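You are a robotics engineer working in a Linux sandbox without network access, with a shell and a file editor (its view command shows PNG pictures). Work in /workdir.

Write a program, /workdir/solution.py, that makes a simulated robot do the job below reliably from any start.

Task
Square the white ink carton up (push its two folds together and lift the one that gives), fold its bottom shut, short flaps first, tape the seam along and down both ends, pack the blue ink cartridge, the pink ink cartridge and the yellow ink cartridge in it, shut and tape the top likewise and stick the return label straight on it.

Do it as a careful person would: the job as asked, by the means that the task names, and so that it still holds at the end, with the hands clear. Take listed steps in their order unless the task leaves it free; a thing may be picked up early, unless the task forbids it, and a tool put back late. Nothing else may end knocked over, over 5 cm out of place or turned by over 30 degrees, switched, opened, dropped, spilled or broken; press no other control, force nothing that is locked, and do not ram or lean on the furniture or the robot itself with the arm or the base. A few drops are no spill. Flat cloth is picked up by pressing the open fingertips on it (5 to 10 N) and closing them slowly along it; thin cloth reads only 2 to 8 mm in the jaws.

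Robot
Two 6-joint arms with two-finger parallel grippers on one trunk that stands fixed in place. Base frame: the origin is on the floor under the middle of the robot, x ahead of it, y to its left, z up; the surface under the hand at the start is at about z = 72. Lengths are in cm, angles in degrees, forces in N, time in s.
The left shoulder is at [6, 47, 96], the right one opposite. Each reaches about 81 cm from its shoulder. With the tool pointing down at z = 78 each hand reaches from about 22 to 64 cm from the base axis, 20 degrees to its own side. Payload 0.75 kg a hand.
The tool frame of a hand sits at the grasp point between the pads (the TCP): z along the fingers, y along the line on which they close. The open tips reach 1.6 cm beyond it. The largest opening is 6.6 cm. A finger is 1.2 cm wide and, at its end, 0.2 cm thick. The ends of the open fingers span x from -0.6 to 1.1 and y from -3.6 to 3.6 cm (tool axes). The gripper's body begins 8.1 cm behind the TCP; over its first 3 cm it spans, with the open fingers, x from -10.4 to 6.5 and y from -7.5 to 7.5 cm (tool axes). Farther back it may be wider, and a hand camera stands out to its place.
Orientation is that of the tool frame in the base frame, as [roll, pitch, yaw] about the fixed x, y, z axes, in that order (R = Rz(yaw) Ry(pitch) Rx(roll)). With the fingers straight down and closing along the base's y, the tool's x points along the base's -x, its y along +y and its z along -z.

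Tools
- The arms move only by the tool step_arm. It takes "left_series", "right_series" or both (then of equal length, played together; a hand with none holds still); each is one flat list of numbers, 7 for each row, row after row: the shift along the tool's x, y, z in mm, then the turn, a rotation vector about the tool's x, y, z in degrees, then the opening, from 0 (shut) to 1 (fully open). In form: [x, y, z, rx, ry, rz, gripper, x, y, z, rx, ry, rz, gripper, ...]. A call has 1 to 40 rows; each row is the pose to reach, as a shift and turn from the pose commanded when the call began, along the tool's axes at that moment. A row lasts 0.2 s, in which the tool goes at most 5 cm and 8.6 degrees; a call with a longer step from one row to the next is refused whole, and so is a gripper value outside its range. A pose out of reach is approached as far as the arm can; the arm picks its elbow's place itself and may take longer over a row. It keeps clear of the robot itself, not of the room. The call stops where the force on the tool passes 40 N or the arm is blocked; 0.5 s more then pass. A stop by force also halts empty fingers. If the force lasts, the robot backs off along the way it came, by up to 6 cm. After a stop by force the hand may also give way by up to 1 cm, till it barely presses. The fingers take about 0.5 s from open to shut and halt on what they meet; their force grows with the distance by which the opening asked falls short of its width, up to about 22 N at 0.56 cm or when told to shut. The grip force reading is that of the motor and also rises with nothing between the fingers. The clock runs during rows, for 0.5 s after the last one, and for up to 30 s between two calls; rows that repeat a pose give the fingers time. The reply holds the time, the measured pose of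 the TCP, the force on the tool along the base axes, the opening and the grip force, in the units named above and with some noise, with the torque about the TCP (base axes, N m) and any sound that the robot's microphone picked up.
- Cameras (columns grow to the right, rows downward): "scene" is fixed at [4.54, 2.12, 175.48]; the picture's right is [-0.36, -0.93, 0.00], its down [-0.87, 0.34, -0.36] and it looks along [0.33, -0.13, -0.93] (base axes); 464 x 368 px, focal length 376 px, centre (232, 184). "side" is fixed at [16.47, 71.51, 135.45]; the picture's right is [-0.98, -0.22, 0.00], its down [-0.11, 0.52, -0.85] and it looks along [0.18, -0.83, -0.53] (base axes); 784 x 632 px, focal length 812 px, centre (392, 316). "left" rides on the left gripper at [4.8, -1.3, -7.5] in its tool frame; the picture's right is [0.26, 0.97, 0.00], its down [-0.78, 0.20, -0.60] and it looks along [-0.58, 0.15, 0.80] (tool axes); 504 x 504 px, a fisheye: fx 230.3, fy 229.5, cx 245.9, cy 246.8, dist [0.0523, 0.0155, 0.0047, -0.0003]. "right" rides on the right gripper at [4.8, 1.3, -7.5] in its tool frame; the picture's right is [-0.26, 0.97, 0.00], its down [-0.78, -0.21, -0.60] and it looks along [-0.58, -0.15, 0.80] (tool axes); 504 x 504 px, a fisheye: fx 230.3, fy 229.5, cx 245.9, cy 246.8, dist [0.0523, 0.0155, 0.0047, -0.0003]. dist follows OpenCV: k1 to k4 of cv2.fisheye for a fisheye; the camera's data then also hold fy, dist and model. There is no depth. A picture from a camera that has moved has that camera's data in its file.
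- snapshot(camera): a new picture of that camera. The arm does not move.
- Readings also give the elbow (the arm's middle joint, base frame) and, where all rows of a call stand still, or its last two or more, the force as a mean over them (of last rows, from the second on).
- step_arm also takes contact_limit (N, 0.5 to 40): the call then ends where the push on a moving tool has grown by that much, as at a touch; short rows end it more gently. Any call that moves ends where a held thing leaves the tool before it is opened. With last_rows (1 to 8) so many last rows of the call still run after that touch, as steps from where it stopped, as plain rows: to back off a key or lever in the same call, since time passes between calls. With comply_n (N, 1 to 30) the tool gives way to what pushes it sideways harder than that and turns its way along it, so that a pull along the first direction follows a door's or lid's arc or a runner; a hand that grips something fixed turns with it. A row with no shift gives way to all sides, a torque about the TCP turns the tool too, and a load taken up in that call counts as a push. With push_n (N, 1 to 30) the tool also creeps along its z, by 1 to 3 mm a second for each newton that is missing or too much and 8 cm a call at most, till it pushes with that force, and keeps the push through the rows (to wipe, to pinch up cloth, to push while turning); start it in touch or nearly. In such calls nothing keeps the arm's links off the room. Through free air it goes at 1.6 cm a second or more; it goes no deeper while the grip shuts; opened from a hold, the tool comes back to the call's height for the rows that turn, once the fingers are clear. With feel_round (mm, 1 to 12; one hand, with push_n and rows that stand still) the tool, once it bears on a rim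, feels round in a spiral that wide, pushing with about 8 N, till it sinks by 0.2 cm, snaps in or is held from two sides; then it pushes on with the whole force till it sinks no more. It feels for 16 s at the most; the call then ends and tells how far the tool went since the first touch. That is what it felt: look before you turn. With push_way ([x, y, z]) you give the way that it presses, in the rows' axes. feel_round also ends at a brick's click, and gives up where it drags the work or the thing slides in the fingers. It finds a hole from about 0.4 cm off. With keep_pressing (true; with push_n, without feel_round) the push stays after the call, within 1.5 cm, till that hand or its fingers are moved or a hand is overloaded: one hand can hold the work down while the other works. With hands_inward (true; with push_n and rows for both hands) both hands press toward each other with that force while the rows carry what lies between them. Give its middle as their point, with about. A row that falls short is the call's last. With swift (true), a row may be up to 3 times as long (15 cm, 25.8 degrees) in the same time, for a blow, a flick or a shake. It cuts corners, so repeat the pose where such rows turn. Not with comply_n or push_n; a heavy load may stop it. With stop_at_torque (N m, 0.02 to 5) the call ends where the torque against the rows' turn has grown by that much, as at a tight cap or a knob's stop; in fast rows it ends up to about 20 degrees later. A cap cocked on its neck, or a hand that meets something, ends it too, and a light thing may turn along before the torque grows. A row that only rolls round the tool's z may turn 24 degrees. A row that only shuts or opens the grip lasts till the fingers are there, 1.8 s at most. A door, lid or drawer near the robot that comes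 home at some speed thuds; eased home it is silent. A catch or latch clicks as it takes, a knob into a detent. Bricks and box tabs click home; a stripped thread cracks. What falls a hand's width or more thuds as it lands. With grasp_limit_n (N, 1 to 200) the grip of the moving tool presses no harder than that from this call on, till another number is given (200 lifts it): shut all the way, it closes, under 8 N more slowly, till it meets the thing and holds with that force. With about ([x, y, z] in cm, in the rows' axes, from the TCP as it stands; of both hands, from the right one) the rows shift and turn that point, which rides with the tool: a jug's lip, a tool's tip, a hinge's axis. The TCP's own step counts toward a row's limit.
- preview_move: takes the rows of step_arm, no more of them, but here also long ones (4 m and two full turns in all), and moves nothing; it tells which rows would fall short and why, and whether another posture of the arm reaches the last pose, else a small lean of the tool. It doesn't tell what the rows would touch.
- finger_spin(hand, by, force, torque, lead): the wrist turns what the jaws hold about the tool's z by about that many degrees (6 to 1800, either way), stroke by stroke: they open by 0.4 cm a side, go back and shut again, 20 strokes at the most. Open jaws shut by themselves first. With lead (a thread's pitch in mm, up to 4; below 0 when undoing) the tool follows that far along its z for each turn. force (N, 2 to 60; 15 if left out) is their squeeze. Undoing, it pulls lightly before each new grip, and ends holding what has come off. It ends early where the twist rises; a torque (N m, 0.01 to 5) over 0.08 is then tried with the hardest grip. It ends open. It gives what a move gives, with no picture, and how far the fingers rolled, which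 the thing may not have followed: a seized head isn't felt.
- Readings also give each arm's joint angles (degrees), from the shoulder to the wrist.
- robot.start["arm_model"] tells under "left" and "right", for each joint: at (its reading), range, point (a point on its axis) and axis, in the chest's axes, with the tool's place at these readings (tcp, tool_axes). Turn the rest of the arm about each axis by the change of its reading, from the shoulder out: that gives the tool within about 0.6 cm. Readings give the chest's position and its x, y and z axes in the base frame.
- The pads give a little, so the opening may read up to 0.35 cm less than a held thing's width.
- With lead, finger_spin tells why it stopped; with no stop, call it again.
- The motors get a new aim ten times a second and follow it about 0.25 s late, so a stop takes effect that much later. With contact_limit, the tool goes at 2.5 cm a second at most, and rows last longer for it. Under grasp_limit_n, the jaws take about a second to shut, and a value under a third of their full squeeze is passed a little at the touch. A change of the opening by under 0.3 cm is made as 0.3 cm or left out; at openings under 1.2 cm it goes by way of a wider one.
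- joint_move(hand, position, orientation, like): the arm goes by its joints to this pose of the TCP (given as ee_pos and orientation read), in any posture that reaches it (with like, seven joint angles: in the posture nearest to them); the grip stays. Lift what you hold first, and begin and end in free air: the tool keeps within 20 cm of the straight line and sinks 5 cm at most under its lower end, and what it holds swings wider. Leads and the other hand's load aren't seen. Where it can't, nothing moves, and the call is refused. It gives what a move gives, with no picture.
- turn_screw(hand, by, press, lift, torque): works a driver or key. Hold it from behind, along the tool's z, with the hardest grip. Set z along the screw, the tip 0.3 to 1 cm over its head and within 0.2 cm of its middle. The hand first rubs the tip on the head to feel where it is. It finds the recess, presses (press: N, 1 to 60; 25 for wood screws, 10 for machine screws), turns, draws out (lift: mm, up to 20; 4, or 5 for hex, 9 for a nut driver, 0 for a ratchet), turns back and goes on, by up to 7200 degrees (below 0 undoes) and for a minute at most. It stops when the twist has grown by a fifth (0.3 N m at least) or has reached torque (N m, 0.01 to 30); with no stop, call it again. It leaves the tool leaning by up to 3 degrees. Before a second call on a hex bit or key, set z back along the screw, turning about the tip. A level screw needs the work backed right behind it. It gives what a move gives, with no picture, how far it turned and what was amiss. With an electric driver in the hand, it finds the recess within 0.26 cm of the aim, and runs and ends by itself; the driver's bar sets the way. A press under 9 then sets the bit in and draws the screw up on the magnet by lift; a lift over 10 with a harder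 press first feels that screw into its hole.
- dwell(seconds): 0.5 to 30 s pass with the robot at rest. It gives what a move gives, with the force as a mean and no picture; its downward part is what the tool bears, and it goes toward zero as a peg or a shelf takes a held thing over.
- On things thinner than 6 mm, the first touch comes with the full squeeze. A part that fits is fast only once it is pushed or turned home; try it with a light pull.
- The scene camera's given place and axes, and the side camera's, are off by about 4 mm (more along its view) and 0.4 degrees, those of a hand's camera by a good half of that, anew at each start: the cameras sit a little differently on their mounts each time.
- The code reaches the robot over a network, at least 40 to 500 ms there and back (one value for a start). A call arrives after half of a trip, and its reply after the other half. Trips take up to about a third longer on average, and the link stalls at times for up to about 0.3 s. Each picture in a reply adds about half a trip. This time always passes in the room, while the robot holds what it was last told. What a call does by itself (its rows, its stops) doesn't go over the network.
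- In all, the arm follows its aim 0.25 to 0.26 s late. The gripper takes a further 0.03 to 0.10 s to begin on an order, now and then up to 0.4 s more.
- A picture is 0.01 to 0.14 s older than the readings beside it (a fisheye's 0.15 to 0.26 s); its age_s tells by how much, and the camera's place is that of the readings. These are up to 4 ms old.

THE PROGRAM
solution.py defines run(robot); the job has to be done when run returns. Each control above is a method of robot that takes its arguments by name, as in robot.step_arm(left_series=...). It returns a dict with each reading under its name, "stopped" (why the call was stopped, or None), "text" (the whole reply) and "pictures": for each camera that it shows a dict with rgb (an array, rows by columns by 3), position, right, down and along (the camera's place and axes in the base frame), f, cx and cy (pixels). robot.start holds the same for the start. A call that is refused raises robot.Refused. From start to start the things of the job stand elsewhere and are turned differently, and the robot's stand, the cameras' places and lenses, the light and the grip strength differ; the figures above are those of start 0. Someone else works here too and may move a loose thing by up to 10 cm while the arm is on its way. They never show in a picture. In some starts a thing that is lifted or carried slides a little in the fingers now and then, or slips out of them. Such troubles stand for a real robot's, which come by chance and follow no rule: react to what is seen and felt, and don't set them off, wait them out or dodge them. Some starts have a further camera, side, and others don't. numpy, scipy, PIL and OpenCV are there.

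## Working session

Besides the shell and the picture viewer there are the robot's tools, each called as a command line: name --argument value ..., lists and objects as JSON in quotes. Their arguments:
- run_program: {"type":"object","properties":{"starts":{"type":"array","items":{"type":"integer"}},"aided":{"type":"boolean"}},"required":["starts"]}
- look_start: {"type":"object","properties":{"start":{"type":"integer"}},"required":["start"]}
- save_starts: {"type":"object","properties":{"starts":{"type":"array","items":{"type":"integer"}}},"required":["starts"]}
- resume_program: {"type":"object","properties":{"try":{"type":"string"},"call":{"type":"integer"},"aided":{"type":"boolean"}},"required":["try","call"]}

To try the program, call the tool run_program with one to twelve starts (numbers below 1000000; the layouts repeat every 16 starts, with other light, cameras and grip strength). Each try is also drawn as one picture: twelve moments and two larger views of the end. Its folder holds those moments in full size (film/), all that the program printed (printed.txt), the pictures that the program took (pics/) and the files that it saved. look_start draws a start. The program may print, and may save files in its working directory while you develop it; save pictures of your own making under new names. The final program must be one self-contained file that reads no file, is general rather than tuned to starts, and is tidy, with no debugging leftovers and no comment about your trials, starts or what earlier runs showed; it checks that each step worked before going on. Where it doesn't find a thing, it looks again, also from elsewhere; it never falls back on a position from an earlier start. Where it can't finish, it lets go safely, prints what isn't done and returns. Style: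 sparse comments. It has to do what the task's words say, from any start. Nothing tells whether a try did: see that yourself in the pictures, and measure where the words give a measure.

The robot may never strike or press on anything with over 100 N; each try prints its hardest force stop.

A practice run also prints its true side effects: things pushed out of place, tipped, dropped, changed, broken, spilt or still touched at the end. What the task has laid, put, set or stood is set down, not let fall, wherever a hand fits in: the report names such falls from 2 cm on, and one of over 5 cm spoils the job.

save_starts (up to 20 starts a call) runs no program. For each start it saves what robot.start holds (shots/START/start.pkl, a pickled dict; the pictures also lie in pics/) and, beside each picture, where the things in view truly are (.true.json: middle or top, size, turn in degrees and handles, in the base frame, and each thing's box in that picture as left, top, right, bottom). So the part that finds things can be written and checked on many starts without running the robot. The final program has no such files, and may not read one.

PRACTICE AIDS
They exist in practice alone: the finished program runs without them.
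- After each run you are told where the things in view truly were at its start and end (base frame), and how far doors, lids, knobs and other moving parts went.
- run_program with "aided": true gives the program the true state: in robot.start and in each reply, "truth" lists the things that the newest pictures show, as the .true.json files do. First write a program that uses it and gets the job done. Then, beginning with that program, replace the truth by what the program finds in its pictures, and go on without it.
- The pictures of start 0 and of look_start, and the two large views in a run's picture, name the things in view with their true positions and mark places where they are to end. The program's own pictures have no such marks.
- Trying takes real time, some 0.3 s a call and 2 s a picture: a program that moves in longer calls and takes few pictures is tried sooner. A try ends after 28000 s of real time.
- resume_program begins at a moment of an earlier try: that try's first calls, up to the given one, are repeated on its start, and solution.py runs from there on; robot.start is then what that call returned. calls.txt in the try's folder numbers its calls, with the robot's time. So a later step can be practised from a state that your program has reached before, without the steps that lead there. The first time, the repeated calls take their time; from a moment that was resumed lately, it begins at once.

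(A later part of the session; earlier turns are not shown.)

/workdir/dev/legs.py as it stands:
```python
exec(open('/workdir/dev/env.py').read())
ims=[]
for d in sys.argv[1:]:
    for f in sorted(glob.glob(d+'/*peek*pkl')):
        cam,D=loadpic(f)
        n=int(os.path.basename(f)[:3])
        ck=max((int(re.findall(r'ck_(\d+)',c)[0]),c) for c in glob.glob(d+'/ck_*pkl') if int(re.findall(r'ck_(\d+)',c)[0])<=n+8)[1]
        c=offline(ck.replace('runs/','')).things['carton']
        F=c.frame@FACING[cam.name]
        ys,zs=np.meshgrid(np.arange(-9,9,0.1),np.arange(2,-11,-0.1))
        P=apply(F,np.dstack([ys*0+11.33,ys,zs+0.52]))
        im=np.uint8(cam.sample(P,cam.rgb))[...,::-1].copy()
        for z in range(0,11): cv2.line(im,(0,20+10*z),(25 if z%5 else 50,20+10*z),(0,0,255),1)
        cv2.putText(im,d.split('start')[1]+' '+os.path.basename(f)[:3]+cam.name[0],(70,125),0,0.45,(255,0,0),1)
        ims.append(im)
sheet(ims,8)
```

run_program --starts '[48,35,40,43,57,60,62,37,38,39,63,61]' --aided true

```text
start 48: the program ran to its end; ended at 1363 s after 542 calls; force stops 0; side effects: none; picture: runs/092_start48/film.png
truly, at the start (base frame, cm): blue ink cartridge middle [24.3, -34.0, 74.6], turned 3.0 degrees; white ink carton inside top [33.3, 0.0, 79.8], turned -90.0 degrees; pink ink cartridge middle [45.3, -34.6, 74.6], turned -123.0 degrees; yellow ink cartridge middle [35.0, -33.7, 74.6], turned 21.0 degrees; return label middle [45.3, 25.5, 79.5], turned -90.0 degrees; blue tape gun middle [41.2, -47.3, 74.9], turned -2.0 degrees; white ink carton right top flap middle [46.3, -18.5, 72.4], turned to -0.0 degrees (shut 90.0, open 0.0); white ink carton right wall middle [37.8, -18.5, 72.4], turned to 2.0 degrees (shut 90.0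, open 0.0); white ink carton back top flap middle [46.7, -15.0, 73.1], turned to 0.0 degrees (shut 90.0, open 0.0); white ink carton back wall middle [37.8, -15.0, 73.1], turned to 178.0 degrees (shut 90.0, open 0.0); white ink carton left bottom flap middle [29.3, 3.5, 72.8], turned to 0.0 degrees (shut 90.0, open 0.0); white ink carton front bottom flap middle [28.9, 0.0, 72.2], turned to 0.0 degrees (shut 90.0, open 0.0); white ink carton right bottom flap middle [29.3, -18.5, 72.4], turned to -0.0 degrees (shut 90.0, open 0.0); white ink carton left wall middle [37.8, 3.5, 72.8], turned to 2.0 degrees (shut 90.0, open 0.0); white ink carton back bottom flap middle [28.9, -15.0, 73.1], turned to 0.0 degrees (shut 90.0, open 0.0); white ink carton left top flap middle [46.3, 3.5, 72.8], turned to 0.0 degrees (shut 90.0, open 0.0)
truly, at the end (base frame, cm): white ink carton middle [43.7, -3.2, 77.2], turned -41.0 degrees; blue ink cartridge middle [44.6, -13.8, 75.3], turned 134.0 degrees; white ink carton inside top [38.7, -9.0, 72.8], turned -41.0 degrees; pink ink cartridge middle [37.8, -7.7, 75.0], turned -41.0 degrees; yellow ink cartridge middle [42.1, -9.8, 75.2], turned -35.0 degrees; return label middle [41.4, -7.2, 82.5], turned -132.0 degrees; blue tape gun middle [42.4, -46.6, 74.9], turned 7.0 degrees
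truly, parts that move: white ink carton right top flap turns from 90 (shut) to 0 (open) degrees: -0 at the start, -85.5 to 104.3 on the way, 89.9 at the end; white ink carton right wall turns from 90 (shut) to 0 (open) degrees: 2 at the start, 2 to 132.1 on the way, 87.4 at the end; white ink carton back top flap turns from 90 (shut) to 0 (open) degrees: 0 at the start, -62.3 to 90.3 on the way, 90.1 at the end; white ink carton back wall turns from 90 (shut) to 0 (open) degrees: 178 at the start, 47.9 to 178 on the way, 92.6 at the end; white ink carton left bottom flap turns from 90 (shut) to 0 (open) degrees: 0 at the start, -1.3 to 160.6 on the way, 92.4 at the end; white ink carton front bottom flap turns from 90 (shut) to 0 (open) degrees: 0 at the start, -2.1 to 90.5 on the way, 89.9 at the end; white ink carton right bottom flap turns from 90 (shut) to 0 (open) degrees: -0 at the start, -0.7 to 151.2 on the way, 89.7 at the end; white ink carton left wall turns from 90 (shut) to 0 (open) degrees: 2 at the start, 2 to 132.1 on the way, 87.4 at the end

start 35: the program ran to its end; ended at 1395 s after 546 calls; force stops 0; side effects: none; picture: runs/092_start35/film.png
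truly, at the start (base frame, cm): white ink carton middle [47.5, 3.5, 72.2], turned -103.0 degrees; blue ink cartridge middle [29.3, -34.0, 74.6], turned 3.0 degrees; white ink carton inside top [43.1, 4.5, 79.8], turned -103.0 degrees; pink ink cartridge middle [36.0, -34.0, 74.6], turned -2.0 degrees; yellow ink cartridge middle [45.2, -32.6, 74.6], turned -74.0 degrees; return label middle [50.3, 25.5, 79.5], turned -90.0 degrees; white ink carton right wall middle [43.5, -14.6, 72.4], turned to 2.0 degrees (shut 90.0, open 0.0); white ink carton left bottom flap middle [40.0, 8.8, 72.8], turned to 0.0 degrees (shut 90.0, open 0.0); white ink carton right bottom flap middle [35.2, -12.7, 72.4], turned to -0.0 degrees (shut 90.0, open 0.0); white ink carton front bottom flap middle [38.8, 5.4, 72.2], turned to 0.0 degrees (shut 90.0, open 0.0); white ink carton back wall middle [44.2, -11.1, 73.1], turned to 178.0 degrees (shut 90.0, open 0.0); blue tape gun middle [46.2, -47.3, 74.9], turned -2.0 degrees; white ink carton back bottom flap middle [35.6, -9.2, 73.1], turned to 0.0 degrees (shut 90.0, open 0.0); white ink carton back top flap middle [52.9, -13.1, 73.1], turned to 0.0 degrees (shut 90.0, open 0.0); white ink carton left wall middle [48.3, 6.9, 72.8], turned to 2.0 degrees (shut 90.0, open 0.0); label feeder middle [52.9, 25.5, 75.7], turned -90.0 degrees
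truly, at the end (base frame, cm): white ink carton middle [44.1, -3.7, 77.2], turned -41.0 degrees; blue ink cartridge middle [44.4, -14.2, 75.3], turned 139.0 degrees; white ink carton inside top [39.1, -9.5, 72.8], turned -41.0 degrees; pink ink cartridge middle [41.5, -10.2, 75.0], turned -38.0 degrees; yellow ink cartridge middle [38.3, -7.7, 75.0], turned -38.0 degrees; return label middle [41.0, -7.7, 82.5], turned -131.0 degrees; blue tape gun middle [47.0, -46.6, 74.9], turned 6.0 degrees
truly, parts that move: white ink carton right wall turns from 90 (shut) to 0 (open) degrees: 2 at the start, 2 to 133 on the way, 87.4 at the end; white ink carton left bottom flap turns from 90 (shut) to 0 (open) degrees: 0 at the start, -0.3 to 159.7 on the way, 90.9 at the end; white ink carton right bottom flap turns from 90 (shut) to 0 (open) degrees: -0 at the start, -0.3 to 155.2 on the way, 89.7 at the end; white ink carton front bottom flap turns from 90 (shut) to 0 (open) degrees: 0 at the start, -2.2 to 90.4 on the way, 90 at the end; white ink carton back wall turns from 90 (shut) to 0 (open) degrees: 178 at the start, 47 to 178 on the way, 92.6 at the end; white ink carton back bottom flap turns from 90 (shut) to 0 (open) degrees: 0 at the start, -2.1 to 90.4 on the way, 90 at the end; white ink carton back top flap turns from 90 (shut) to 0 (open) degrees: 0 at the start, -64.7 to 90.3 on the way, 90.1 at the end; white ink carton left wall turns from 90 (shut) to 0 (open) degrees: 2 at the start, 2 to 133 on the way, 87.4 at the end

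start 40: the program ran to its end; ended at 1357 s after 565 calls; force stops 0; side effects: none; picture: runs/092_start40/film.png
truly, at the start (base frame, cm): white ink carton middle [49.0, 1.9, 72.2], turned -111.0 degrees; blue ink cartridge middle [35.5, -33.0, 74.6], turned 2.0 degrees; white ink carton inside top [44.8, 3.5, 79.8], turned -111.0 degrees; pink ink cartridge middle [43.1, -36.2, 74.6], turned -5.0 degrees; yellow ink cartridge middle [58.0, -30.7, 74.6], turned -140.0 degrees; return label middle [66.9, 25.2, 79.5], turned -93.0 degrees; white ink carton front bottom flap middle [40.7, 5.2, 72.2], turned to 0.0 degrees (shut 90.0, open 0.0); white ink carton left bottom flap middle [42.4, 8.3, 72.8], turned to 0.0 degrees (shut 90.0, open 0.0); white ink carton back bottom flap middle [35.3, -8.8, 73.1], turned to 0.0 degrees (shut 90.0, open 0.0); white ink carton left wall middle [50.3, 5.2, 72.8], turned to 2.0 degrees (shut 90.0, open 0.0); white ink carton right bottom flap middle [34.4, -12.2, 72.4], turned to -0.0 degrees (shut 90.0, open 0.0); white ink carton back wall middle [43.5, -12.0, 73.1], turned to 178.0 degrees (shut 90.0, open 0.0); blue tape gun middle [50.2, -51.5, 74.9], turned 11.0 degrees; white ink carton right wall middle [42.3, -15.3, 72.4], turned to 2.0 degrees (shut 90.0, open 0.0); white ink carton right top flap middle [50.2, -18.4, 72.4], turned to -0.0 degrees (shut 90.0, open 0.0); white ink carton left top flap middle [58.2, 2.1, 72.8], turned to 0.0 degrees (shut 90.0, open 0.0)
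truly, at the end (base frame, cm): white ink carton middle [43.8, -2.9, 77.2], turned -40.0 degrees; blue ink cartridge middle [45.0, -12.9, 75.3], turned -43.0 degrees; white ink carton inside top [38.9, -8.8, 72.8], turned -40.0 degrees; pink ink cartridge middle [41.1, -9.6, 75.0], turned -38.0 degrees; yellow ink cartridge middle [38.1, -7.0, 75.1], turned -38.0 degrees; return label middle [40.3, -6.9, 82.5], turned -130.0 degrees; blue tape gun middle [52.6, -51.3, 74.9], turned 8.0 degrees
truly, parts that move: white ink carton front bottom flap turns from 90 (shut) to 0 (open) degrees: 0 at the start, -2.1 to 90.5 on the way, 90 at the end; white ink carton left bottom flap turns from 90 (shut) to 0 (open) degrees: 0 at the start, -1.2 to 161.4 on the way, 89.7 at the end; white ink carton back bottom flap turns from 90 (shut) to 0 (open) degrees: 0 at the start, -1.8 to 90.4 on the way, 90 at the end; white ink carton left wall turns from 90 (shut) to 0 (open) degrees: 2 at the start, 2 to 132.7 on the way, 87.4 at the end; white ink carton right bottom flap turns from 90 (shut) to 0 (open) degrees: -0 at the start, -1 to 151.6 on the way, 89.7 at the end; white ink carton back wall turns from 90 (shut) to 0 (open) degrees: 178 at the start, 47.3 to 178 on the way, 92.6 at the end; white ink carton right wall turns from 90 (shut) to 0 (open) degrees: 2 at the start, 2 to 132.7 on the way, 87.4 at the end; white ink carton right top flap turns from 90 (shut) to 0 (open) degrees: -0 at the start, -84.5 to 100.7 on the way, 89.9 at the end

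start 43: the program ran to its end; ended at 1453 s after 573 calls; force stops 0; side effects: none; picture: runs/092_start43/film.png
truly, at the start (base frame, cm): white ink carton middle [47.8, 0.0, 72.2], turned -90.0 degrees; blue ink cartridge middle [34.3, -34.0, 74.6], turned 3.0 degrees; white ink carton inside top [43.3, 0.0, 79.8], turned -90.0 degrees; pink ink cartridge middle [56.4, -33.7, 74.6], turned -82.0 degrees; yellow ink cartridge middle [47.7, -34.0, 74.6], turned 2.0 degrees; return label middle [55.3, 25.5, 79.5], turned -90.0 degrees; white ink carton left bottom flap middle [39.3, 3.5, 72.8], turned to 0.0 degrees (shut 90.0, open 0.0); white ink carton front bottom flap middle [38.9, 0.0, 72.2], turned to 0.0 degrees (shut 90.0, open 0.0); white ink carton left wall middle [47.8, 3.5, 72.8], turned to 2.0 degrees (shut 90.0, open 0.0); white ink carton back wall middle [47.8, -15.0, 73.1], turned to 178.0 degrees (shut 90.0, open 0.0); white ink carton back bottom flap middle [38.9, -15.0, 73.1], turned to 0.0 degrees (shut 90.0, open 0.0); blue tape gun middle [51.2, -47.3, 74.9], turned -2.0 degrees; white ink carton back top flap middle [56.7, -15.0, 73.1], turned to 0.0 degrees (shut 90.0, open 0.0); white ink carton left top flap middle [56.3, 3.5, 72.8], turned to 0.0 degrees (shut 90.0, open 0.0); white ink carton front top flap middle [56.7, 0.0, 72.2], turned to 0.0 degrees (shut 90.0, open 0.0); label feeder middle [57.9, 25.5, 75.7], turned -90.0 degrees
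truly, at the end (base frame, cm): white ink carton middle [41.7, -1.5, 77.2], turned -39.0 degrees; blue ink cartridge middle [42.9, -11.4, 75.3], turned -43.0 degrees; white ink carton inside top [36.8, -7.4, 72.8], turned -39.0 degrees; pink ink cartridge middle [39.2, -8.1, 75.0], turned -37.0 degrees; yellow ink cartridge middle [36.0, -5.6, 75.1], turned -37.0 degrees; return label middle [38.6, -5.7, 82.5], turned -130.0 degrees; blue tape gun middle [52.0, -46.6, 74.9], turned 6.0 degrees
truly, parts that move: white ink carton left bottom flap turns from 90 (shut) to 0 (open) degrees: 0 at the start, -0.1 to 161.3 on the way, 89.7 at the end; white ink carton front bottom flap turns from 90 (shut) to 0 (open) degrees: 0 at the start, -2 to 90.5 on the way, 89.9 at the end; white ink carton left wall turns from 90 (shut) to 0 (open) degrees: 2 at the start, 2 to 132.9 on the way, 87.4 at the end; white ink carton back wall turns from 90 (shut) to 0 (open) degrees: 178 at the start, 47.1 to 178 on the way, 92.6 at the end; white ink carton back bottom flap turns from 90 (shut) to 0 (open) degrees: 0 at the start, -1.9 to 90.5 on the way, 89.9 at the end; white ink carton back top flap turns from 90 (shut) to 0 (open) degrees: 0 at the start, -66.5 to 90.3 on the way, 90.1 at the end; white ink carton left top flap turns from 90 (shut) to 0 (open) degrees: 0 at the start, -82 to 158.1 on the way, 94.7 at the end; white ink carton front top flap turns from 90 (shut) to 0 (open) degrees: 0 at the start, -68.9 to 90.4 on the way, 90.2 at the end

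start 57: the program ran to its end; ended at 1429 s after 579 calls; force stops 0; side effects: none; picture: runs/092_start57/film.png
truly, at the start (base frame, cm): blue ink cartridge middle [36.4, -32.3, 74.6], turned 18.0 degrees; white ink carton inside top [41.8, 2.0, 79.8], turned -110.0 degrees; pink ink cartridge middle [63.5, -29.2, 74.6], turned -27.0 degrees; yellow ink cartridge middle [44.2, -31.6, 74.6], turned 2.0 degrees; return label middle [59.1, 26.6, 79.5], turned -58.0 degrees; white ink carton left bottom flap middle [39.2, 6.7, 72.8], turned to 0.0 degrees (shut 90.0, open 0.0); white ink carton left wall middle [47.2, 3.8, 72.8], turned to 2.0 degrees (shut 90.0, open 0.0); white ink carton front bottom flap middle [37.7, 3.5, 72.2], turned to 0.0 degrees (shut 90.0, open 0.0); white ink carton right wall middle [39.8, -16.9, 72.4], turned to 2.0 degrees (shut 90.0, open 0.0); white ink carton right bottom flap middle [31.8, -14.0, 72.4], turned to -0.0 degrees (shut 90.0, open 0.0); white ink carton back wall middle [41.0, -13.6, 73.1], turned to 178.0 degrees (shut 90.0, open 0.0); white ink carton back bottom flap middle [32.6, -10.6, 73.1], turned to 0.0 degrees (shut 90.0, open 0.0); white ink carton left top flap middle [55.2, 1.0, 72.8], turned to 0.0 degrees (shut 90.0, open 0.0); white ink carton right top flap middle [47.8, -19.8, 72.4], turned to -0.0 degrees (shut 90.0, open 0.0); white ink carton back top flap middle [49.3, -16.6, 73.1], turned to 0.0 degrees (shut 90.0, open 0.0); white ink carton front top flap middle [54.4, -2.5, 72.2], turned to 0.0 degrees (shut 90.0, open 0.0)
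truly, at the end (base frame, cm): white ink carton middle [44.1, -3.9, 77.2], turned -41.0 degrees; blue ink cartridge middle [44.6, -13.7, 75.3], turned -42.0 degrees; white ink carton inside top [39.1, -9.6, 72.8], turned -41.0 degrees; pink ink cartridge middle [38.0, -8.0, 75.1], turned -39.0 degrees; yellow ink cartridge middle [41.4, -10.4, 75.0], turned -39.0 degrees; return label middle [40.7, -8.1, 82.5], turned -132.0 degrees
truly, parts that move: white ink carton left bottom flap turns from 90 (shut) to 0 (open) degrees: 0 at the start, -1.2 to 158.8 on the way, 89.7 at the end; white ink carton left wall turns from 90 (shut) to 0 (open) degrees: 2 at the start, 2 to 132.9 on the way, 87.4 at the end; white ink carton front bottom flap turns from 90 (shut) to 0 (open) degrees: 0 at the start, -2.4 to 90.3 on the way, 90 at the end; white ink carton right wall turns from 90 (shut) to 0 (open) degrees: 2 at the start, 2 to 132.9 on the way, 87.4 at the end; white ink carton right bottom flap turns from 90 (shut) to 0 (open) degrees: -0 at the start, -1.1 to 151.2 on the way, 89.7 at the end; white ink carton back wall turns from 90 (shut) to 0 (open) degrees: 178 at the start, 47.1 to 178 on the way, 92.6 at the end; white ink carton back bottom flap turns from 90 (shut) to 0 (open) degrees: 0 at the start, -2.6 to 90.3 on the way, 90 at the end; white ink carton left top flap turns from 90 (shut) to 0 (open) degrees: 0 at the start, -83.3 to 160.1 on the way, 96.2 at the end

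start 60: the program ran to its end; ended at 688 s after 267 calls; force stops 0; side effects: none; picture: runs/092_start60/film.png
truly, at the start (base frame, cm): white ink carton middle [37.8, 0.0, 72.2], turned -90.0 degrees; blue ink cartridge middle [24.3, -34.0, 74.6], turned 3.0 degrees; white ink carton inside top [33.3, 0.0, 79.8], turned -90.0 degrees; pink ink cartridge middle [31.0, -34.0, 74.6], turned -2.0 degrees; yellow ink cartridge middle [46.9, -36.2, 74.6], turned 78.0 degrees; return label middle [45.3, 25.5, 79.5], turned -90.0 degrees; blue tape gun middle [41.2, -47.3, 74.9], turned -2.0 degrees; white ink carton right wall middle [37.8, -18.5, 72.4], turned to 2.0 degrees (shut 90.0, open 0.0); white ink carton back wall middle [37.8, -15.0, 73.1], turned to 178.0 degrees (shut 90.0, open 0.0); white ink carton right bottom flap middle [29.3, -18.5, 72.4], turned to -0.0 degrees (shut 90.0, open 0.0); white ink carton back top flap middle [46.7, -15.0, 73.1], turned to 0.0 degrees (shut 90.0, open 0.0); white ink carton left bottom flap middle [29.3, 3.5, 72.8], turned to 0.0 degrees (shut 90.0, open 0.0); white ink carton front bottom flap middle [28.9, 0.0, 72.2], turned to 0.0 degrees (shut 90.0, open 0.0); white ink carton back bottom flap middle [28.9, -15.0, 73.1], turned to 0.0 degrees (shut 90.0, open 0.0); white ink carton left wall middle [37.8, 3.5, 72.8], turned to 2.0 degrees (shut 90.0, open 0.0); white ink carton left top flap middle [46.3, 3.5, 72.8], turned to 0.0 degrees (shut 90.0, open 0.0)
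truly, at the end (base frame, cm): white ink carton middle [33.7, -15.9, 84.6], turned -40.0 degrees; blue ink cartridge middle [24.3, -34.0, 74.6], turned 3.0 degrees; white ink carton inside top [38.7, -10.0, 89.1], turned -40.0 degrees; pink ink cartridge middle [31.0, -34.0, 74.6], turned -2.0 degrees; yellow ink cartridge middle [46.9, -36.2, 74.6], turned 78.0 degrees; return label middle [45.3, 25.5, 79.5], turned -90.0 degrees; white ink carton left bottom flap middle [33.2, -5.6, 88.8], turned to 97.2 degrees (shut 90.0, open 0.0); white ink carton front bottom flap middle [35.7, -13.5, 92.0], turned to 53.3 degrees (shut 90.0, open 0.0); white ink carton back bottom flap middle [42.2, -6.9, 92.0], turned to 53.3 degrees (shut 90.0, open 0.0); white ink carton left wall middle [30.4, -3.0, 84.6], turned to 87.4 degrees (shut 90.0, open 0.0); white ink carton right bottom flap middle [44.7, -14.8, 89.3], turned to 90.0 degrees (shut 90.0, open 0.0); white ink carton back wall middle [44.1, -4.5, 84.6], turned to 92.6 degrees (shut 90.0, open 0.0); blue tape gun middle [64.4, -36.1, 74.9], turned 120.0 degrees; white ink carton left top flap middle [30.4, -3.1, 76.1], turned to 1.3 degrees (shut 90.0, open 0.0); white ink carton back top flap middle [43.8, -4.9, 75.8], turned to 7.4 degrees (shut 90.0, open 0.0); white ink carton front top flap middle [33.7, -15.9, 75.8], turned to -0.1 degrees (shut 90.0, open 0.0)
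truly, parts that move: white ink carton right wall turns from 90 (shut) to 0 (open) degrees: 2 at the start, 2 to 132.5 on the way, 87.4 at the end; white ink carton back wall turns from 90 (shut) to 0 (open) degrees: 178 at the start, 47.5 to 178 on the way, 92.6 at the end; white ink carton right bottom flap turns from 90 (shut) to 0 (open) degrees: -0 at the start, -0 to 149.7 on the way, 90 at the end; white ink carton back top flap turns from 90 (shut) to 0 (open) degrees: 0 at the start, 0 to 18.1 on the way, 7.4 at the end; white ink carton left bottom flap turns from 90 (shut) to 0 (open) degrees: 0 at the start, -0.6 to 162.2 on the way, 97.2 at the end; white ink carton front bottom flap turns from 90 (shut) to 0 (open) degrees: 0 at the start, -2 to 90.3 on the way, 53.3 at the end; white ink carton back bottom flap turns from 90 (shut) to 0 (open) degrees: 0 at the start, -2.9 to 90.4 on the way, 53.3 at the end; white ink carton left wall turns from 90 (shut) to 0 (open) degrees: 2 at the start, 2 to 132.5 on the way, 87.4 at the end

start 62: the program ran to its end; ended at 1504 s after 629 calls; force stops 0; side effects: none; picture: runs/092_start62/film.png
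truly, at the start (base frame, cm): white ink carton middle [46.3, 4.8, 72.2], turned -93.0 degrees; blue ink cartridge middle [24.3, -34.0, 74.6], turned 3.0 degrees; white ink carton inside top [41.8, 5.0, 79.8], turned -93.0 degrees; pink ink cartridge middle [31.0, -34.0, 74.6], turned -2.0 degrees; yellow ink cartridge middle [40.7, -32.0, 74.6], turned 86.0 degrees; return label middle [45.3, 25.5, 79.5], turned -90.0 degrees; blue tape gun middle [41.2, -47.3, 74.9], turned -2.0 degrees; white ink carton left bottom flap middle [38.0, 8.8, 72.8], turned to 0.0 degrees (shut 90.0, open 0.0); white ink carton front bottom flap middle [37.4, 5.3, 72.2], turned to 0.0 degrees (shut 90.0, open 0.0); white ink carton left wall middle [46.5, 8.3, 72.8], turned to 2.0 degrees (shut 90.0, open 0.0); white ink carton back bottom flap middle [36.5, -9.7, 73.1], turned to 0.0 degrees (shut 90.0, open 0.0); white ink carton back wall middle [45.4, -10.2, 73.1], turned to 178.0 degrees (shut 90.0, open 0.0); white ink carton right bottom flap middle [36.7, -13.2, 72.4], turned to -0.0 degrees (shut 90.0, open 0.0); white ink carton right wall middle [45.2, -13.7, 72.4], turned to 2.0 degrees (shut 90.0, open 0.0); white ink carton left top flap middle [54.9, 7.8, 72.8], turned to 0.0 degrees (shut 90.0, open 0.0); white ink carton front top flap middle [55.1, 4.2, 72.2], turned to 0.0 degrees (shut 90.0, open 0.0)
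truly, at the end (base frame, cm): white ink carton middle [33.9, -7.3, 84.6], turned -53.0 degrees; blue ink cartridge middle [24.3, -34.0, 74.6], turned 3.0 degrees; white ink carton inside top [40.0, -2.6, 89.1], turned -53.0 degrees; pink ink cartridge middle [31.0, -34.0, 74.6], turned -2.0 degrees; yellow ink cartridge middle [40.7, -32.0, 74.6], turned 86.0 degrees; return label middle [45.3, 25.5, 79.5], turned -90.0 degrees; white ink carton left wall middle [33.4, 6.0, 84.6], turned to 87.4 degrees (shut 90.0, open 0.0); white ink carton left top flap middle [33.4, 6.0, 76.1], turned to 0.5 degrees (shut 90.0, open 0.0); white ink carton right wall middle [47.0, -11.8, 84.6], turned to 87.4 degrees (shut 90.0, open 0.0); white ink carton right top flap middle [47.0, -11.8, 76.1], turned to -0.1 degrees (shut 90.0, open 0.0); white ink carton left bottom flap middle [35.6, 2.9, 89.1], turned to 93.6 degrees (shut 90.0, open 0.0); white ink carton right bottom flap middle [44.8, -8.6, 89.0], turned to 94.4 degrees (shut 90.0, open 0.0); label feeder middle [47.9, 25.5, 75.7], turned -90.0 degrees; white ink carton back wall middle [46.5, 1.5, 84.6], turned to 92.6 degrees (shut 90.0, open 0.0); white ink carton back top flap middle [46.1, 1.2, 75.8], turned to 7.5 degrees (shut 90.0, open 0.0); white ink carton front top flap middle [33.9, -7.3, 75.8], turned to -0.3 degrees (shut 90.0, open 0.0)
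truly, parts that move: white ink carton left bottom flap turns from 90 (shut) to 0 (open) degrees: 0 at the start, -0.5 to 159.8 on the way, 93.6 at the end; white ink carton front bottom flap turns from 90 (shut) to 0 (open) degrees: 0 at the start, -2 to 90.4 on the way, 90.1 at the end; white ink carton left wall turns from 90 (shut) to 0 (open) degrees: 2 at the start, 2 to 131.5 on the way, 87.4 at the end; white ink carton back bottom flap turns from 90 (shut) to 0 (open) degrees: 0 at the start, -1.6 to 90.5 on the way, 90.4 at the end; white ink carton back wall turns from 90 (shut) to 0 (open) degrees: 178 at the start, 48.5 to 178 on the way, 92.6 at the end; white ink carton right bottom flap turns from 90 (shut) to 0 (open) degrees: -0 at the start, -0.8 to 158 on the way, 94.4 at the end; white ink carton right wall turns from 90 (shut) to 0 (open) degrees: 2 at the start, 2 to 131.5 on the way, 87.4 at the end; white ink carton left top flap turns from 90 (shut) to 0 (open) degrees: 0 at the start, 0 to 0.6 on the way, 0.5 at the end

start 37: the program ran to its end; ended at 1581 s after 572 calls; force stops 0; side effects: none; picture: runs/092_start37/film.png
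truly, at the start (base frame, cm): white ink carton middle [37.8, 0.0, 72.2], turned -90.0 degrees; blue ink cartridge middle [24.3, -34.0, 74.6], turned 3.0 degrees; white ink carton inside top [33.3, 0.0, 79.8], turned -90.0 degrees; pink ink cartridge middle [31.0, -34.0, 74.6], turned -2.0 degrees; yellow ink cartridge middle [37.7, -34.0, 74.6], turned 2.0 degrees; return label middle [45.3, 25.5, 79.5], turned -90.0 degrees; white ink carton left wall middle [37.8, 3.5, 72.8], turned to 2.0 degrees (shut 90.0, open 0.0); white ink carton left bottom flap middle [29.3, 3.5, 72.8], turned to 0.0 degrees (shut 90.0, open 0.0); white ink carton back wall middle [37.8, -15.0, 73.1], turned to 178.0 degrees (shut 90.0, open 0.0); white ink carton front bottom flap middle [28.9, 0.0, 72.2], turned to 0.0 degrees (shut 90.0, open 0.0); white ink carton left top flap middle [46.3, 3.5, 72.8], turned to 0.0 degrees (shut 90.0, open 0.0); white ink carton back top flap middle [46.7, -15.0, 73.1], turned to 0.0 degrees (shut 90.0, open 0.0); white ink carton back bottom flap middle [28.9, -15.0, 73.1], turned to 0.0 degrees (shut 90.0, open 0.0); white ink carton front top flap middle [46.7, 0.0, 72.2], turned to 0.0 degrees (shut 90.0, open 0.0); blue tape gun middle [41.2, -47.3, 74.9], turned -2.0 degrees; label feeder middle [47.9, 25.5, 75.7], turned -90.0 degrees
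truly, at the end (base frame, cm): white ink carton middle [43.6, -3.4, 77.2], turned -41.0 degrees; blue ink cartridge middle [44.0, -13.8, 75.3], turned 135.0 degrees; white ink carton inside top [38.7, -9.2, 72.8], turned -41.0 degrees; pink ink cartridge middle [41.0, -10.2, 75.0], turned 142.0 degrees; yellow ink cartridge middle [38.3, -6.9, 75.1], turned -38.0 degrees; return label middle [41.2, -7.7, 82.6], turned -131.0 degrees; blue tape gun middle [42.5, -46.8, 74.9], turned 8.0 degrees
truly, parts that move: white ink carton left wall turns from 90 (shut) to 0 (open) degrees: 2 at the start, 2 to 134.1 on the way, 87.4 at the end; white ink carton left bottom flap turns from 90 (shut) to 0 (open) degrees: 0 at the start, -1.1 to 162 on the way, 89.7 at the end; white ink carton back wall turns from 90 (shut) to 0 (open) degrees: 178 at the start, 45.9 to 178 on the way, 92.6 at the end; white ink carton front bottom flap turns from 90 (shut) to 0 (open) degrees: 0 at the start, -2 to 90.3 on the way, 90 at the end; white ink carton left top flap turns from 90 (shut) to 0 (open) degrees: 0 at the start, -84.5 to 158.9 on the way, 95.9 at the end; white ink carton back top flap turns from 90 (shut) to 0 (open) degrees: 0 at the start, -63.7 to 90.3 on the way, 90.1 at the end; white ink carton back bottom flap turns from 90 (shut) to 0 (open) degrees: 0 at the start, -1.5 to 90.4 on the way, 90 at the end; white ink carton front top flap turns from 90 (shut) to 0 (open) degrees: 0 at the start, -71.5 to 90.5 on the way, 90.2 at the end

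start 38: the program ran to its end; ended at 1427 s after 562 calls; force stops 0; side effects: none; picture: runs/092_start38/film.png
truly, at the start (base frame, cm): blue ink cartridge middle [24.3, -34.0, 74.6], turned 3.0 degrees; white ink carton inside top [33.3, 0.0, 79.8], turned -90.0 degrees; pink ink cartridge middle [31.0, -34.0, 74.6], turned -2.0 degrees; yellow ink cartridge middle [38.6, -34.5, 74.6], turned 69.0 degrees; return label middle [45.3, 25.5, 79.5], turned -90.0 degrees; white ink carton left wall middle [37.8, 3.5, 72.8], turned to 2.0 degrees (shut 90.0, open 0.0); white ink carton left bottom flap middle [29.3, 3.5, 72.8], turned to 0.0 degrees (shut 90.0, open 0.0); white ink carton front bottom flap middle [28.9, 0.0, 72.2], turned to 0.0 degrees (shut 90.0, open 0.0); white ink carton left top flap middle [46.3, 3.5, 72.8], turned to 0.0 degrees (shut 90.0, open 0.0); white ink carton front top flap middle [46.7, 0.0, 72.2], turned to 0.0 degrees (shut 90.0, open 0.0); white ink carton back wall middle [37.8, -15.0, 73.1], turned to 178.0 degrees (shut 90.0, open 0.0); white ink carton back bottom flap middle [28.9, -15.0, 73.1], turned to 0.0 degrees (shut 90.0, open 0.0); white ink carton right wall middle [37.8, -18.5, 72.4], turned to 2.0 degrees (shut 90.0, open 0.0); white ink carton right bottom flap middle [29.3, -18.5, 72.4], turned to -0.0 degrees (shut 90.0, open 0.0); white ink carton back top flap middle [46.7, -15.0, 73.1], turned to 0.0 degrees (shut 90.0, open 0.0); blue tape gun middle [41.2, -47.3, 74.9], turned -2.0 degrees
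truly, at the end (base frame, cm): white ink carton middle [41.2, -1.8, 77.2], turned -38.0 degrees; blue ink cartridge middle [42.6, -11.5, 75.3], turned 146.0 degrees; white ink carton inside top [36.5, -7.8, 72.8], turned -38.0 degrees; pink ink cartridge middle [35.6, -6.1, 75.1], turned -35.0 degrees; yellow ink cartridge middle [39.0, -8.3, 75.0], turned 145.0 degrees; return label middle [38.2, -5.8, 82.5], turned -127.0 degrees; blue tape gun middle [41.8, -46.3, 74.9], turned 8.0 degrees
truly, parts that move: white ink carton left wall turns from 90 (shut) to 0 (open) degrees: 2 at the start, 2 to 132.5 on the way, 87.4 at the end; white ink carton left bottom flap turns from 90 (shut) to 0 (open) degrees: 0 at the start, -1 to 159.2 on the way, 89.7 at the end; white ink carton front bottom flap turns from 90 (shut) to 0 (open) degrees: 0 at the start, -2 to 90.4 on the way, 90 at the end; white ink carton left top flap turns from 90 (shut) to 0 (open) degrees: 0 at the start, -85.5 to 158.8 on the way, 95.2 at the end; white ink carton front top flap turns from 90 (shut) to 0 (open) degrees: 0 at the start, -68.2 to 90.4 on the way, 90.2 at the end; white ink carton back wall turns from 90 (shut) to 0 (open) degrees: 178 at the start, 47.5 to 178 on the way, 92.6 at the end; white ink carton back bottom flap turns from 90 (shut) to 0 (open) degrees: 0 at the start, -1.5 to 90.5 on the way, 90 at the end; white ink carton right wall turns from 90 (shut) to 0 (open) degrees: 2 at the start, 2 to 132.5 on the way, 87.4 at the end

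start 39: the program ran to its end; ended at 1473 s after 576 calls; force stops 0; side effects: none; picture: runs/092_start39/film.png
truly, at the start (base frame, cm): blue ink cartridge middle [34.8, -34.0, 74.6], turned -20.0 degrees; white ink carton inside top [39.5, -0.9, 79.8], turned -90.0 degrees; pink ink cartridge middle [46.1, -33.4, 74.6], turned 16.0 degrees; yellow ink cartridge middle [56.0, -33.6, 74.6], turned 62.0 degrees; return label middle [65.3, 24.1, 79.5], turned -57.0 degrees; white ink carton left bottom flap middle [35.5, 2.6, 72.8], turned to 0.0 degrees (shut 90.0, open 0.0); white ink carton front bottom flap middle [35.1, -0.9, 72.2], turned to 0.0 degrees (shut 90.0, open 0.0); white ink carton left wall middle [44.0, 2.5, 72.8], turned to 2.0 degrees (shut 90.0, open 0.0); white ink carton back wall middle [43.8, -16.0, 73.1], turned to 178.0 degrees (shut 90.0, open 0.0); white ink carton back bottom flap middle [34.9, -15.9, 73.1], turned to 0.0 degrees (shut 90.0, open 0.0); white ink carton left top flap middle [52.5, 2.5, 72.8], turned to 0.0 degrees (shut 90.0, open 0.0); white ink carton back top flap middle [52.7, -16.0, 73.1], turned to 0.0 degrees (shut 90.0, open 0.0); white ink carton front top flap middle [52.8, -1.0, 72.2], turned to 0.0 degrees (shut 90.0, open 0.0); blue tape gun middle [49.2, -51.0, 74.9], turned -15.0 degrees; carton leaflet middle [73.8, -17.7, 85.3], turned -95.0 degrees
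truly, at the end (base frame, cm): white ink carton middle [44.3, -3.4, 77.2], turned -40.0 degrees; blue ink cartridge middle [45.8, -13.5, 75.3], turned -45.0 degrees; white ink carton inside top [39.4, -9.3, 72.8], turned -40.0 degrees; pink ink cartridge middle [41.6, -10.1, 75.0], turned -37.0 degrees; yellow ink cartridge middle [38.1, -8.1, 75.0], turned 143.0 degrees; return label middle [40.8, -7.0, 82.5], turned -131.0 degrees; blue tape gun middle [50.3, -52.2, 74.9], turned -19.0 degrees
truly, parts that move: white ink carton left bottom flap turns from 90 (shut) to 0 (open) degrees: 0 at the start, -0.7 to 161.2 on the way, 93.4 at the end; white ink carton front bottom flap turns from 90 (shut) to 0 (open) degrees: 0 at the start, -2 to 90.5 on the way, 90 at the end; white ink carton left wall turns from 90 (shut) to 0 (open) degrees: 2 at the start, 2 to 131.2 on the way, 87.4 at the end; white ink carton back wall turns from 90 (shut) to 0 (open) degrees: 178 at the start, 48.8 to 178 on the way, 92.6 at the end; white ink carton back bottom flap turns from 90 (shut) to 0 (open) degrees: 0 at the start, -3 to 90.4 on the way, 90 at the end; white ink carton left top flap turns from 90 (shut) to 0 (open) degrees: 0 at the start, -84.5 to 156.6 on the way, 93.9 at the end; white ink carton back top flap turns from 90 (shut) to 0 (open) degrees: 0 at the start, -67.7 to 90.3 on the way, 90.1 at the end; white ink carton front top flap turns from 90 (shut) to 0 (open) degrees: 0 at the start, -69.2 to 90.4 on the way, 90.2 at the end

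start 63: the program ran to its end; ended at 1609 s after 566 calls; force stops 0; side effects: none; picture: runs/092_start63/film.png
truly, at the start (base frame, cm): white ink carton middle [44.3, -1.5, 72.2], turned -71.0 degrees; blue ink cartridge middle [38.2, -34.1, 74.6], turned 23.0 degrees; white ink carton inside top [40.1, -2.9, 79.8], turned -71.0 degrees; pink ink cartridge middle [48.0, -35.5, 74.6], turned 1.0 degrees; yellow ink cartridge middle [56.5, -33.1, 74.6], turned -7.0 degrees; return label middle [49.8, 27.1, 79.5], turned -56.0 degrees; white ink carton back bottom flap middle [40.7, -18.6, 73.1], turned to 0.0 degrees (shut 90.0, open 0.0); white ink carton back wall middle [49.1, -15.7, 73.1], turned to 178.0 degrees (shut 90.0, open 0.0); white ink carton left bottom flap middle [35.1, -0.9, 72.8], turned to 0.0 degrees (shut 90.0, open 0.0); white ink carton left wall middle [43.2, 1.8, 72.8], turned to 2.0 degrees (shut 90.0, open 0.0); white ink carton front bottom flap middle [35.9, -4.4, 72.2], turned to 0.0 degrees (shut 90.0, open 0.0); white ink carton left top flap middle [51.2, 4.5, 72.8], turned to 0.0 degrees (shut 90.0, open 0.0); white ink carton back top flap middle [57.5, -12.9, 73.1], turned to 0.0 degrees (shut 90.0, open 0.0); white ink carton front top flap middle [52.7, 1.3, 72.2], turned to 0.0 degrees (shut 90.0, open 0.0); blue tape gun middle [55.4, -47.8, 74.9], turned 0.0 degrees; label feeder middle [51.9, 28.5, 75.7], turned -56.0 degrees
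truly, at the end (base frame, cm): white ink carton middle [43.4, -3.6, 77.2], turned -41.0 degrees; blue ink cartridge middle [36.5, -7.7, 74.1], turned -38.0 degrees; white ink carton inside top [38.4, -9.4, 72.8], turned -41.0 degrees; pink ink cartridge middle [44.3, -13.8, 75.3], turned -40.0 degrees; yellow ink cartridge middle [40.7, -10.3, 75.0], turned -38.0 degrees; return label middle [40.6, -7.9, 82.5], turned -132.0 degrees
truly, parts that move: white ink carton back bottom flap turns from 90 (shut) to 0 (open) degrees: 0 at the start, -1.9 to 90.4 on the way, 90 at the end; white ink carton back wall turns from 90 (shut) to 0 (open) degrees: 178 at the start, 47.2 to 178 on the way, 92.6 at the end; white ink carton left bottom flap turns from 90 (shut) to 0 (open) degrees: 0 at the start, 0 to 172 on the way, 89.7 at the end; white ink carton left wall turns from 90 (shut) to 0 (open) degrees: 2 at the start, 2 to 132.8 on the way, 87.4 at the end; white ink carton front bottom flap turns from 90 (shut) to 0 (open) degrees: 0 at the start, -2 to 90.4 on the way, 90 at the end; white ink carton left top flap turns from 90 (shut) to 0 (open) degrees: 0 at the start, -85.6 to 158.9 on the way, 93.5 at the end; white ink carton back top flap turns from 90 (shut) to 0 (open) degrees: 0 at the start, -64 to 90.3 on the way, 90.1 at the end; white ink carton front top flap turns from 90 (shut) to 0 (open) degrees: 0 at the start, -71 to 90.4 on the way, 90.2 at the end

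start 61: the program ran to its end; ended at 1378 s after 564 calls; force stops 0; side effects: none; picture: runs/092_start61/film.png
truly, at the start (base frame, cm): blue ink cartridge middle [24.3, -34.0, 74.6], turned 3.0 degrees; white ink carton inside top [33.3, 0.0, 79.8], turned -90.0 degrees; pink ink cartridge middle [35.9, -33.0, 74.6], turned 26.0 degrees; yellow ink cartridge middle [46.0, -34.8, 74.6], turned -58.0 degrees; return label middle [45.3, 25.5, 79.5], turned -90.0 degrees; white ink carton left wall middle [37.8, 3.5, 72.8], turned to 2.0 degrees (shut 90.0, open 0.0); white ink carton left bottom flap middle [29.3, 3.5, 72.8], turned to 0.0 degrees (shut 90.0, open 0.0); white ink carton front bottom flap middle [28.9, 0.0, 72.2], turned to 0.0 degrees (shut 90.0, open 0.0); white ink carton left top flap middle [46.3, 3.5, 72.8], turned to 0.0 degrees (shut 90.0, open 0.0); white ink carton front top flap middle [46.7, 0.0, 72.2], turned to 0.0 degrees (shut 90.0, open 0.0); white ink carton back wall middle [37.8, -15.0, 73.1], turned to 178.0 degrees (shut 90.0, open 0.0); white ink carton back bottom flap middle [28.9, -15.0, 73.1], turned to 0.0 degrees (shut 90.0, open 0.0); blue tape gun middle [41.2, -47.3, 74.9], turned -2.0 degrees; white ink carton back top flap middle [46.7, -15.0, 73.1], turned to 0.0 degrees (shut 90.0, open 0.0); label feeder middle [47.9, 25.5, 75.7], turned -90.0 degrees; carton leaflet middle [73.7, -7.5, 85.3], turned -90.0 degrees
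truly, at the end (base frame, cm): white ink carton middle [43.8, -3.9, 77.2], turned -40.0 degrees; blue ink cartridge middle [44.8, -14.2, 75.3], turned 139.0 degrees; white ink carton inside top [38.9, -9.7, 72.8], turned -40.0 degrees; pink ink cartridge middle [41.4, -10.4, 75.0], turned -38.0 degrees; yellow ink cartridge middle [38.4, -7.7, 75.0], turned -39.0 degrees; return label middle [40.9, -8.1, 82.6], turned -131.0 degrees; blue tape gun middle [42.4, -46.7, 74.9], turned 8.0 degrees
truly, parts that move: white ink carton left wall turns from 90 (shut) to 0 (open) degrees: 2 at the start, 2 to 130 on the way, 87.4 at the end; white ink carton left bottom flap turns from 90 (shut) to 0 (open) degrees: 0 at the start, -0.7 to 159.2 on the way, 91.9 at the end; white ink carton front bottom flap turns from 90 (shut) to 0 (open) degrees: 0 at the start, -2 to 90.4 on the way, 90 at the end; white ink carton left top flap turns from 90 (shut) to 0 (open) degrees: 0 at the start, -84.8 to 157.3 on the way, 94.5 at the end; white ink carton front top flap turns from 90 (shut) to 0 (open) degrees: 0 at the start, -67.7 to 90.4 on the way, 90.2 at the end; white ink carton back wall turns from 90 (shut) to 0 (open) degrees: 178 at the start, 50 to 178 on the way, 92.6 at the end; white ink carton back bottom flap turns from 90 (shut) to 0 (open) degrees: 0 at the start, -1.5 to 90.4 on the way, 90 at the end; white ink carton back top flap turns from 90 (shut) to 0 (open) degrees: 0 at the start, -68.4 to 90.3 on the way, 90.1 at the end
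```

```bash
cd /workdir; for s in 48 35 40 43 57 60 62 37 38 39 63 61; do echo "== $s: $(grep -E '^(Again|FAILED|ck after)' runs/092_start$s/out.txt | sed -E 's/ck after ([0-9]) ([0-9]+) t ([0-9]+) real ([0-9]+)/[\1@\2]/; s/Again: //' | tr '\n' ' ' | cut -c1-500)"; done; python3 dev/legs.py runs/092_start{48,35,40,43,57,37,38,39,63,61} | tail -3
```

```text
== 48: [0@28] [1@96] [2@172] [3@265] [4@287] [5@371] [6@402] [7@495] [8@542] 
== 35: [0@28] [1@88] [2@166] [3@259] [4@282] [5@366] [6@400] [7@499] [8@546] 
== 40: [0@28] [1@84] [2@162] [3@271] [4@294] [5@379] [6@413] [7@518] [8@565] 
== 43: [0@28] [1@94] the carton has moved. [2@175] [3@283] [4@306] [5@391] [6@433] [7@526] [8@573] 
== 57: [0@28] [1@94] [2@173] [3@268] [4@294] the blue cartridge has moved. [5@384] [6@429] [7@532] [8@579] 
== 60: [0@28] [1@94] [2@172] the gun is not in the hand. the gun is not in the hand. the gun is not in the hand. an arm did not get where it should. FAILED it does not work out 
== 62: [0@28] [1@94] [2@173] the tape does not run. [3@468] [4@493] the carton has moved. the carton has moved. the carton has moved. the carton has moved. the carton has moved. an arm did not get where it should. the carton has moved. the carton has moved. FAILED it does not work out 
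== 37: [0@28] [1@94] the carton has moved. [2@178] [3@289] [4@315] [5@395] [6@429] [7@525] [8@572] 
== 38: [0@28] [1@94] [2@170] [3@269] [4@295] [5@376] [6@410] [7@515] [8@562] 
== 39: [0@28] [1@94] [2@170] [3@277] [4@299] [5@384] [6@426] [7@529] [8@576] 
== 63: [0@28] [1@94] [2@172] [3@265] [4@288] the blue cartridge is not in the hand. the pink cartridge is not in the hand. [5@395] [6@426] [7@519] [8@566] 
== 61: [0@28] [1@94] [2@172] [3@269] [4@295] [5@379] [6@424] [7@517] [8@564] 
```

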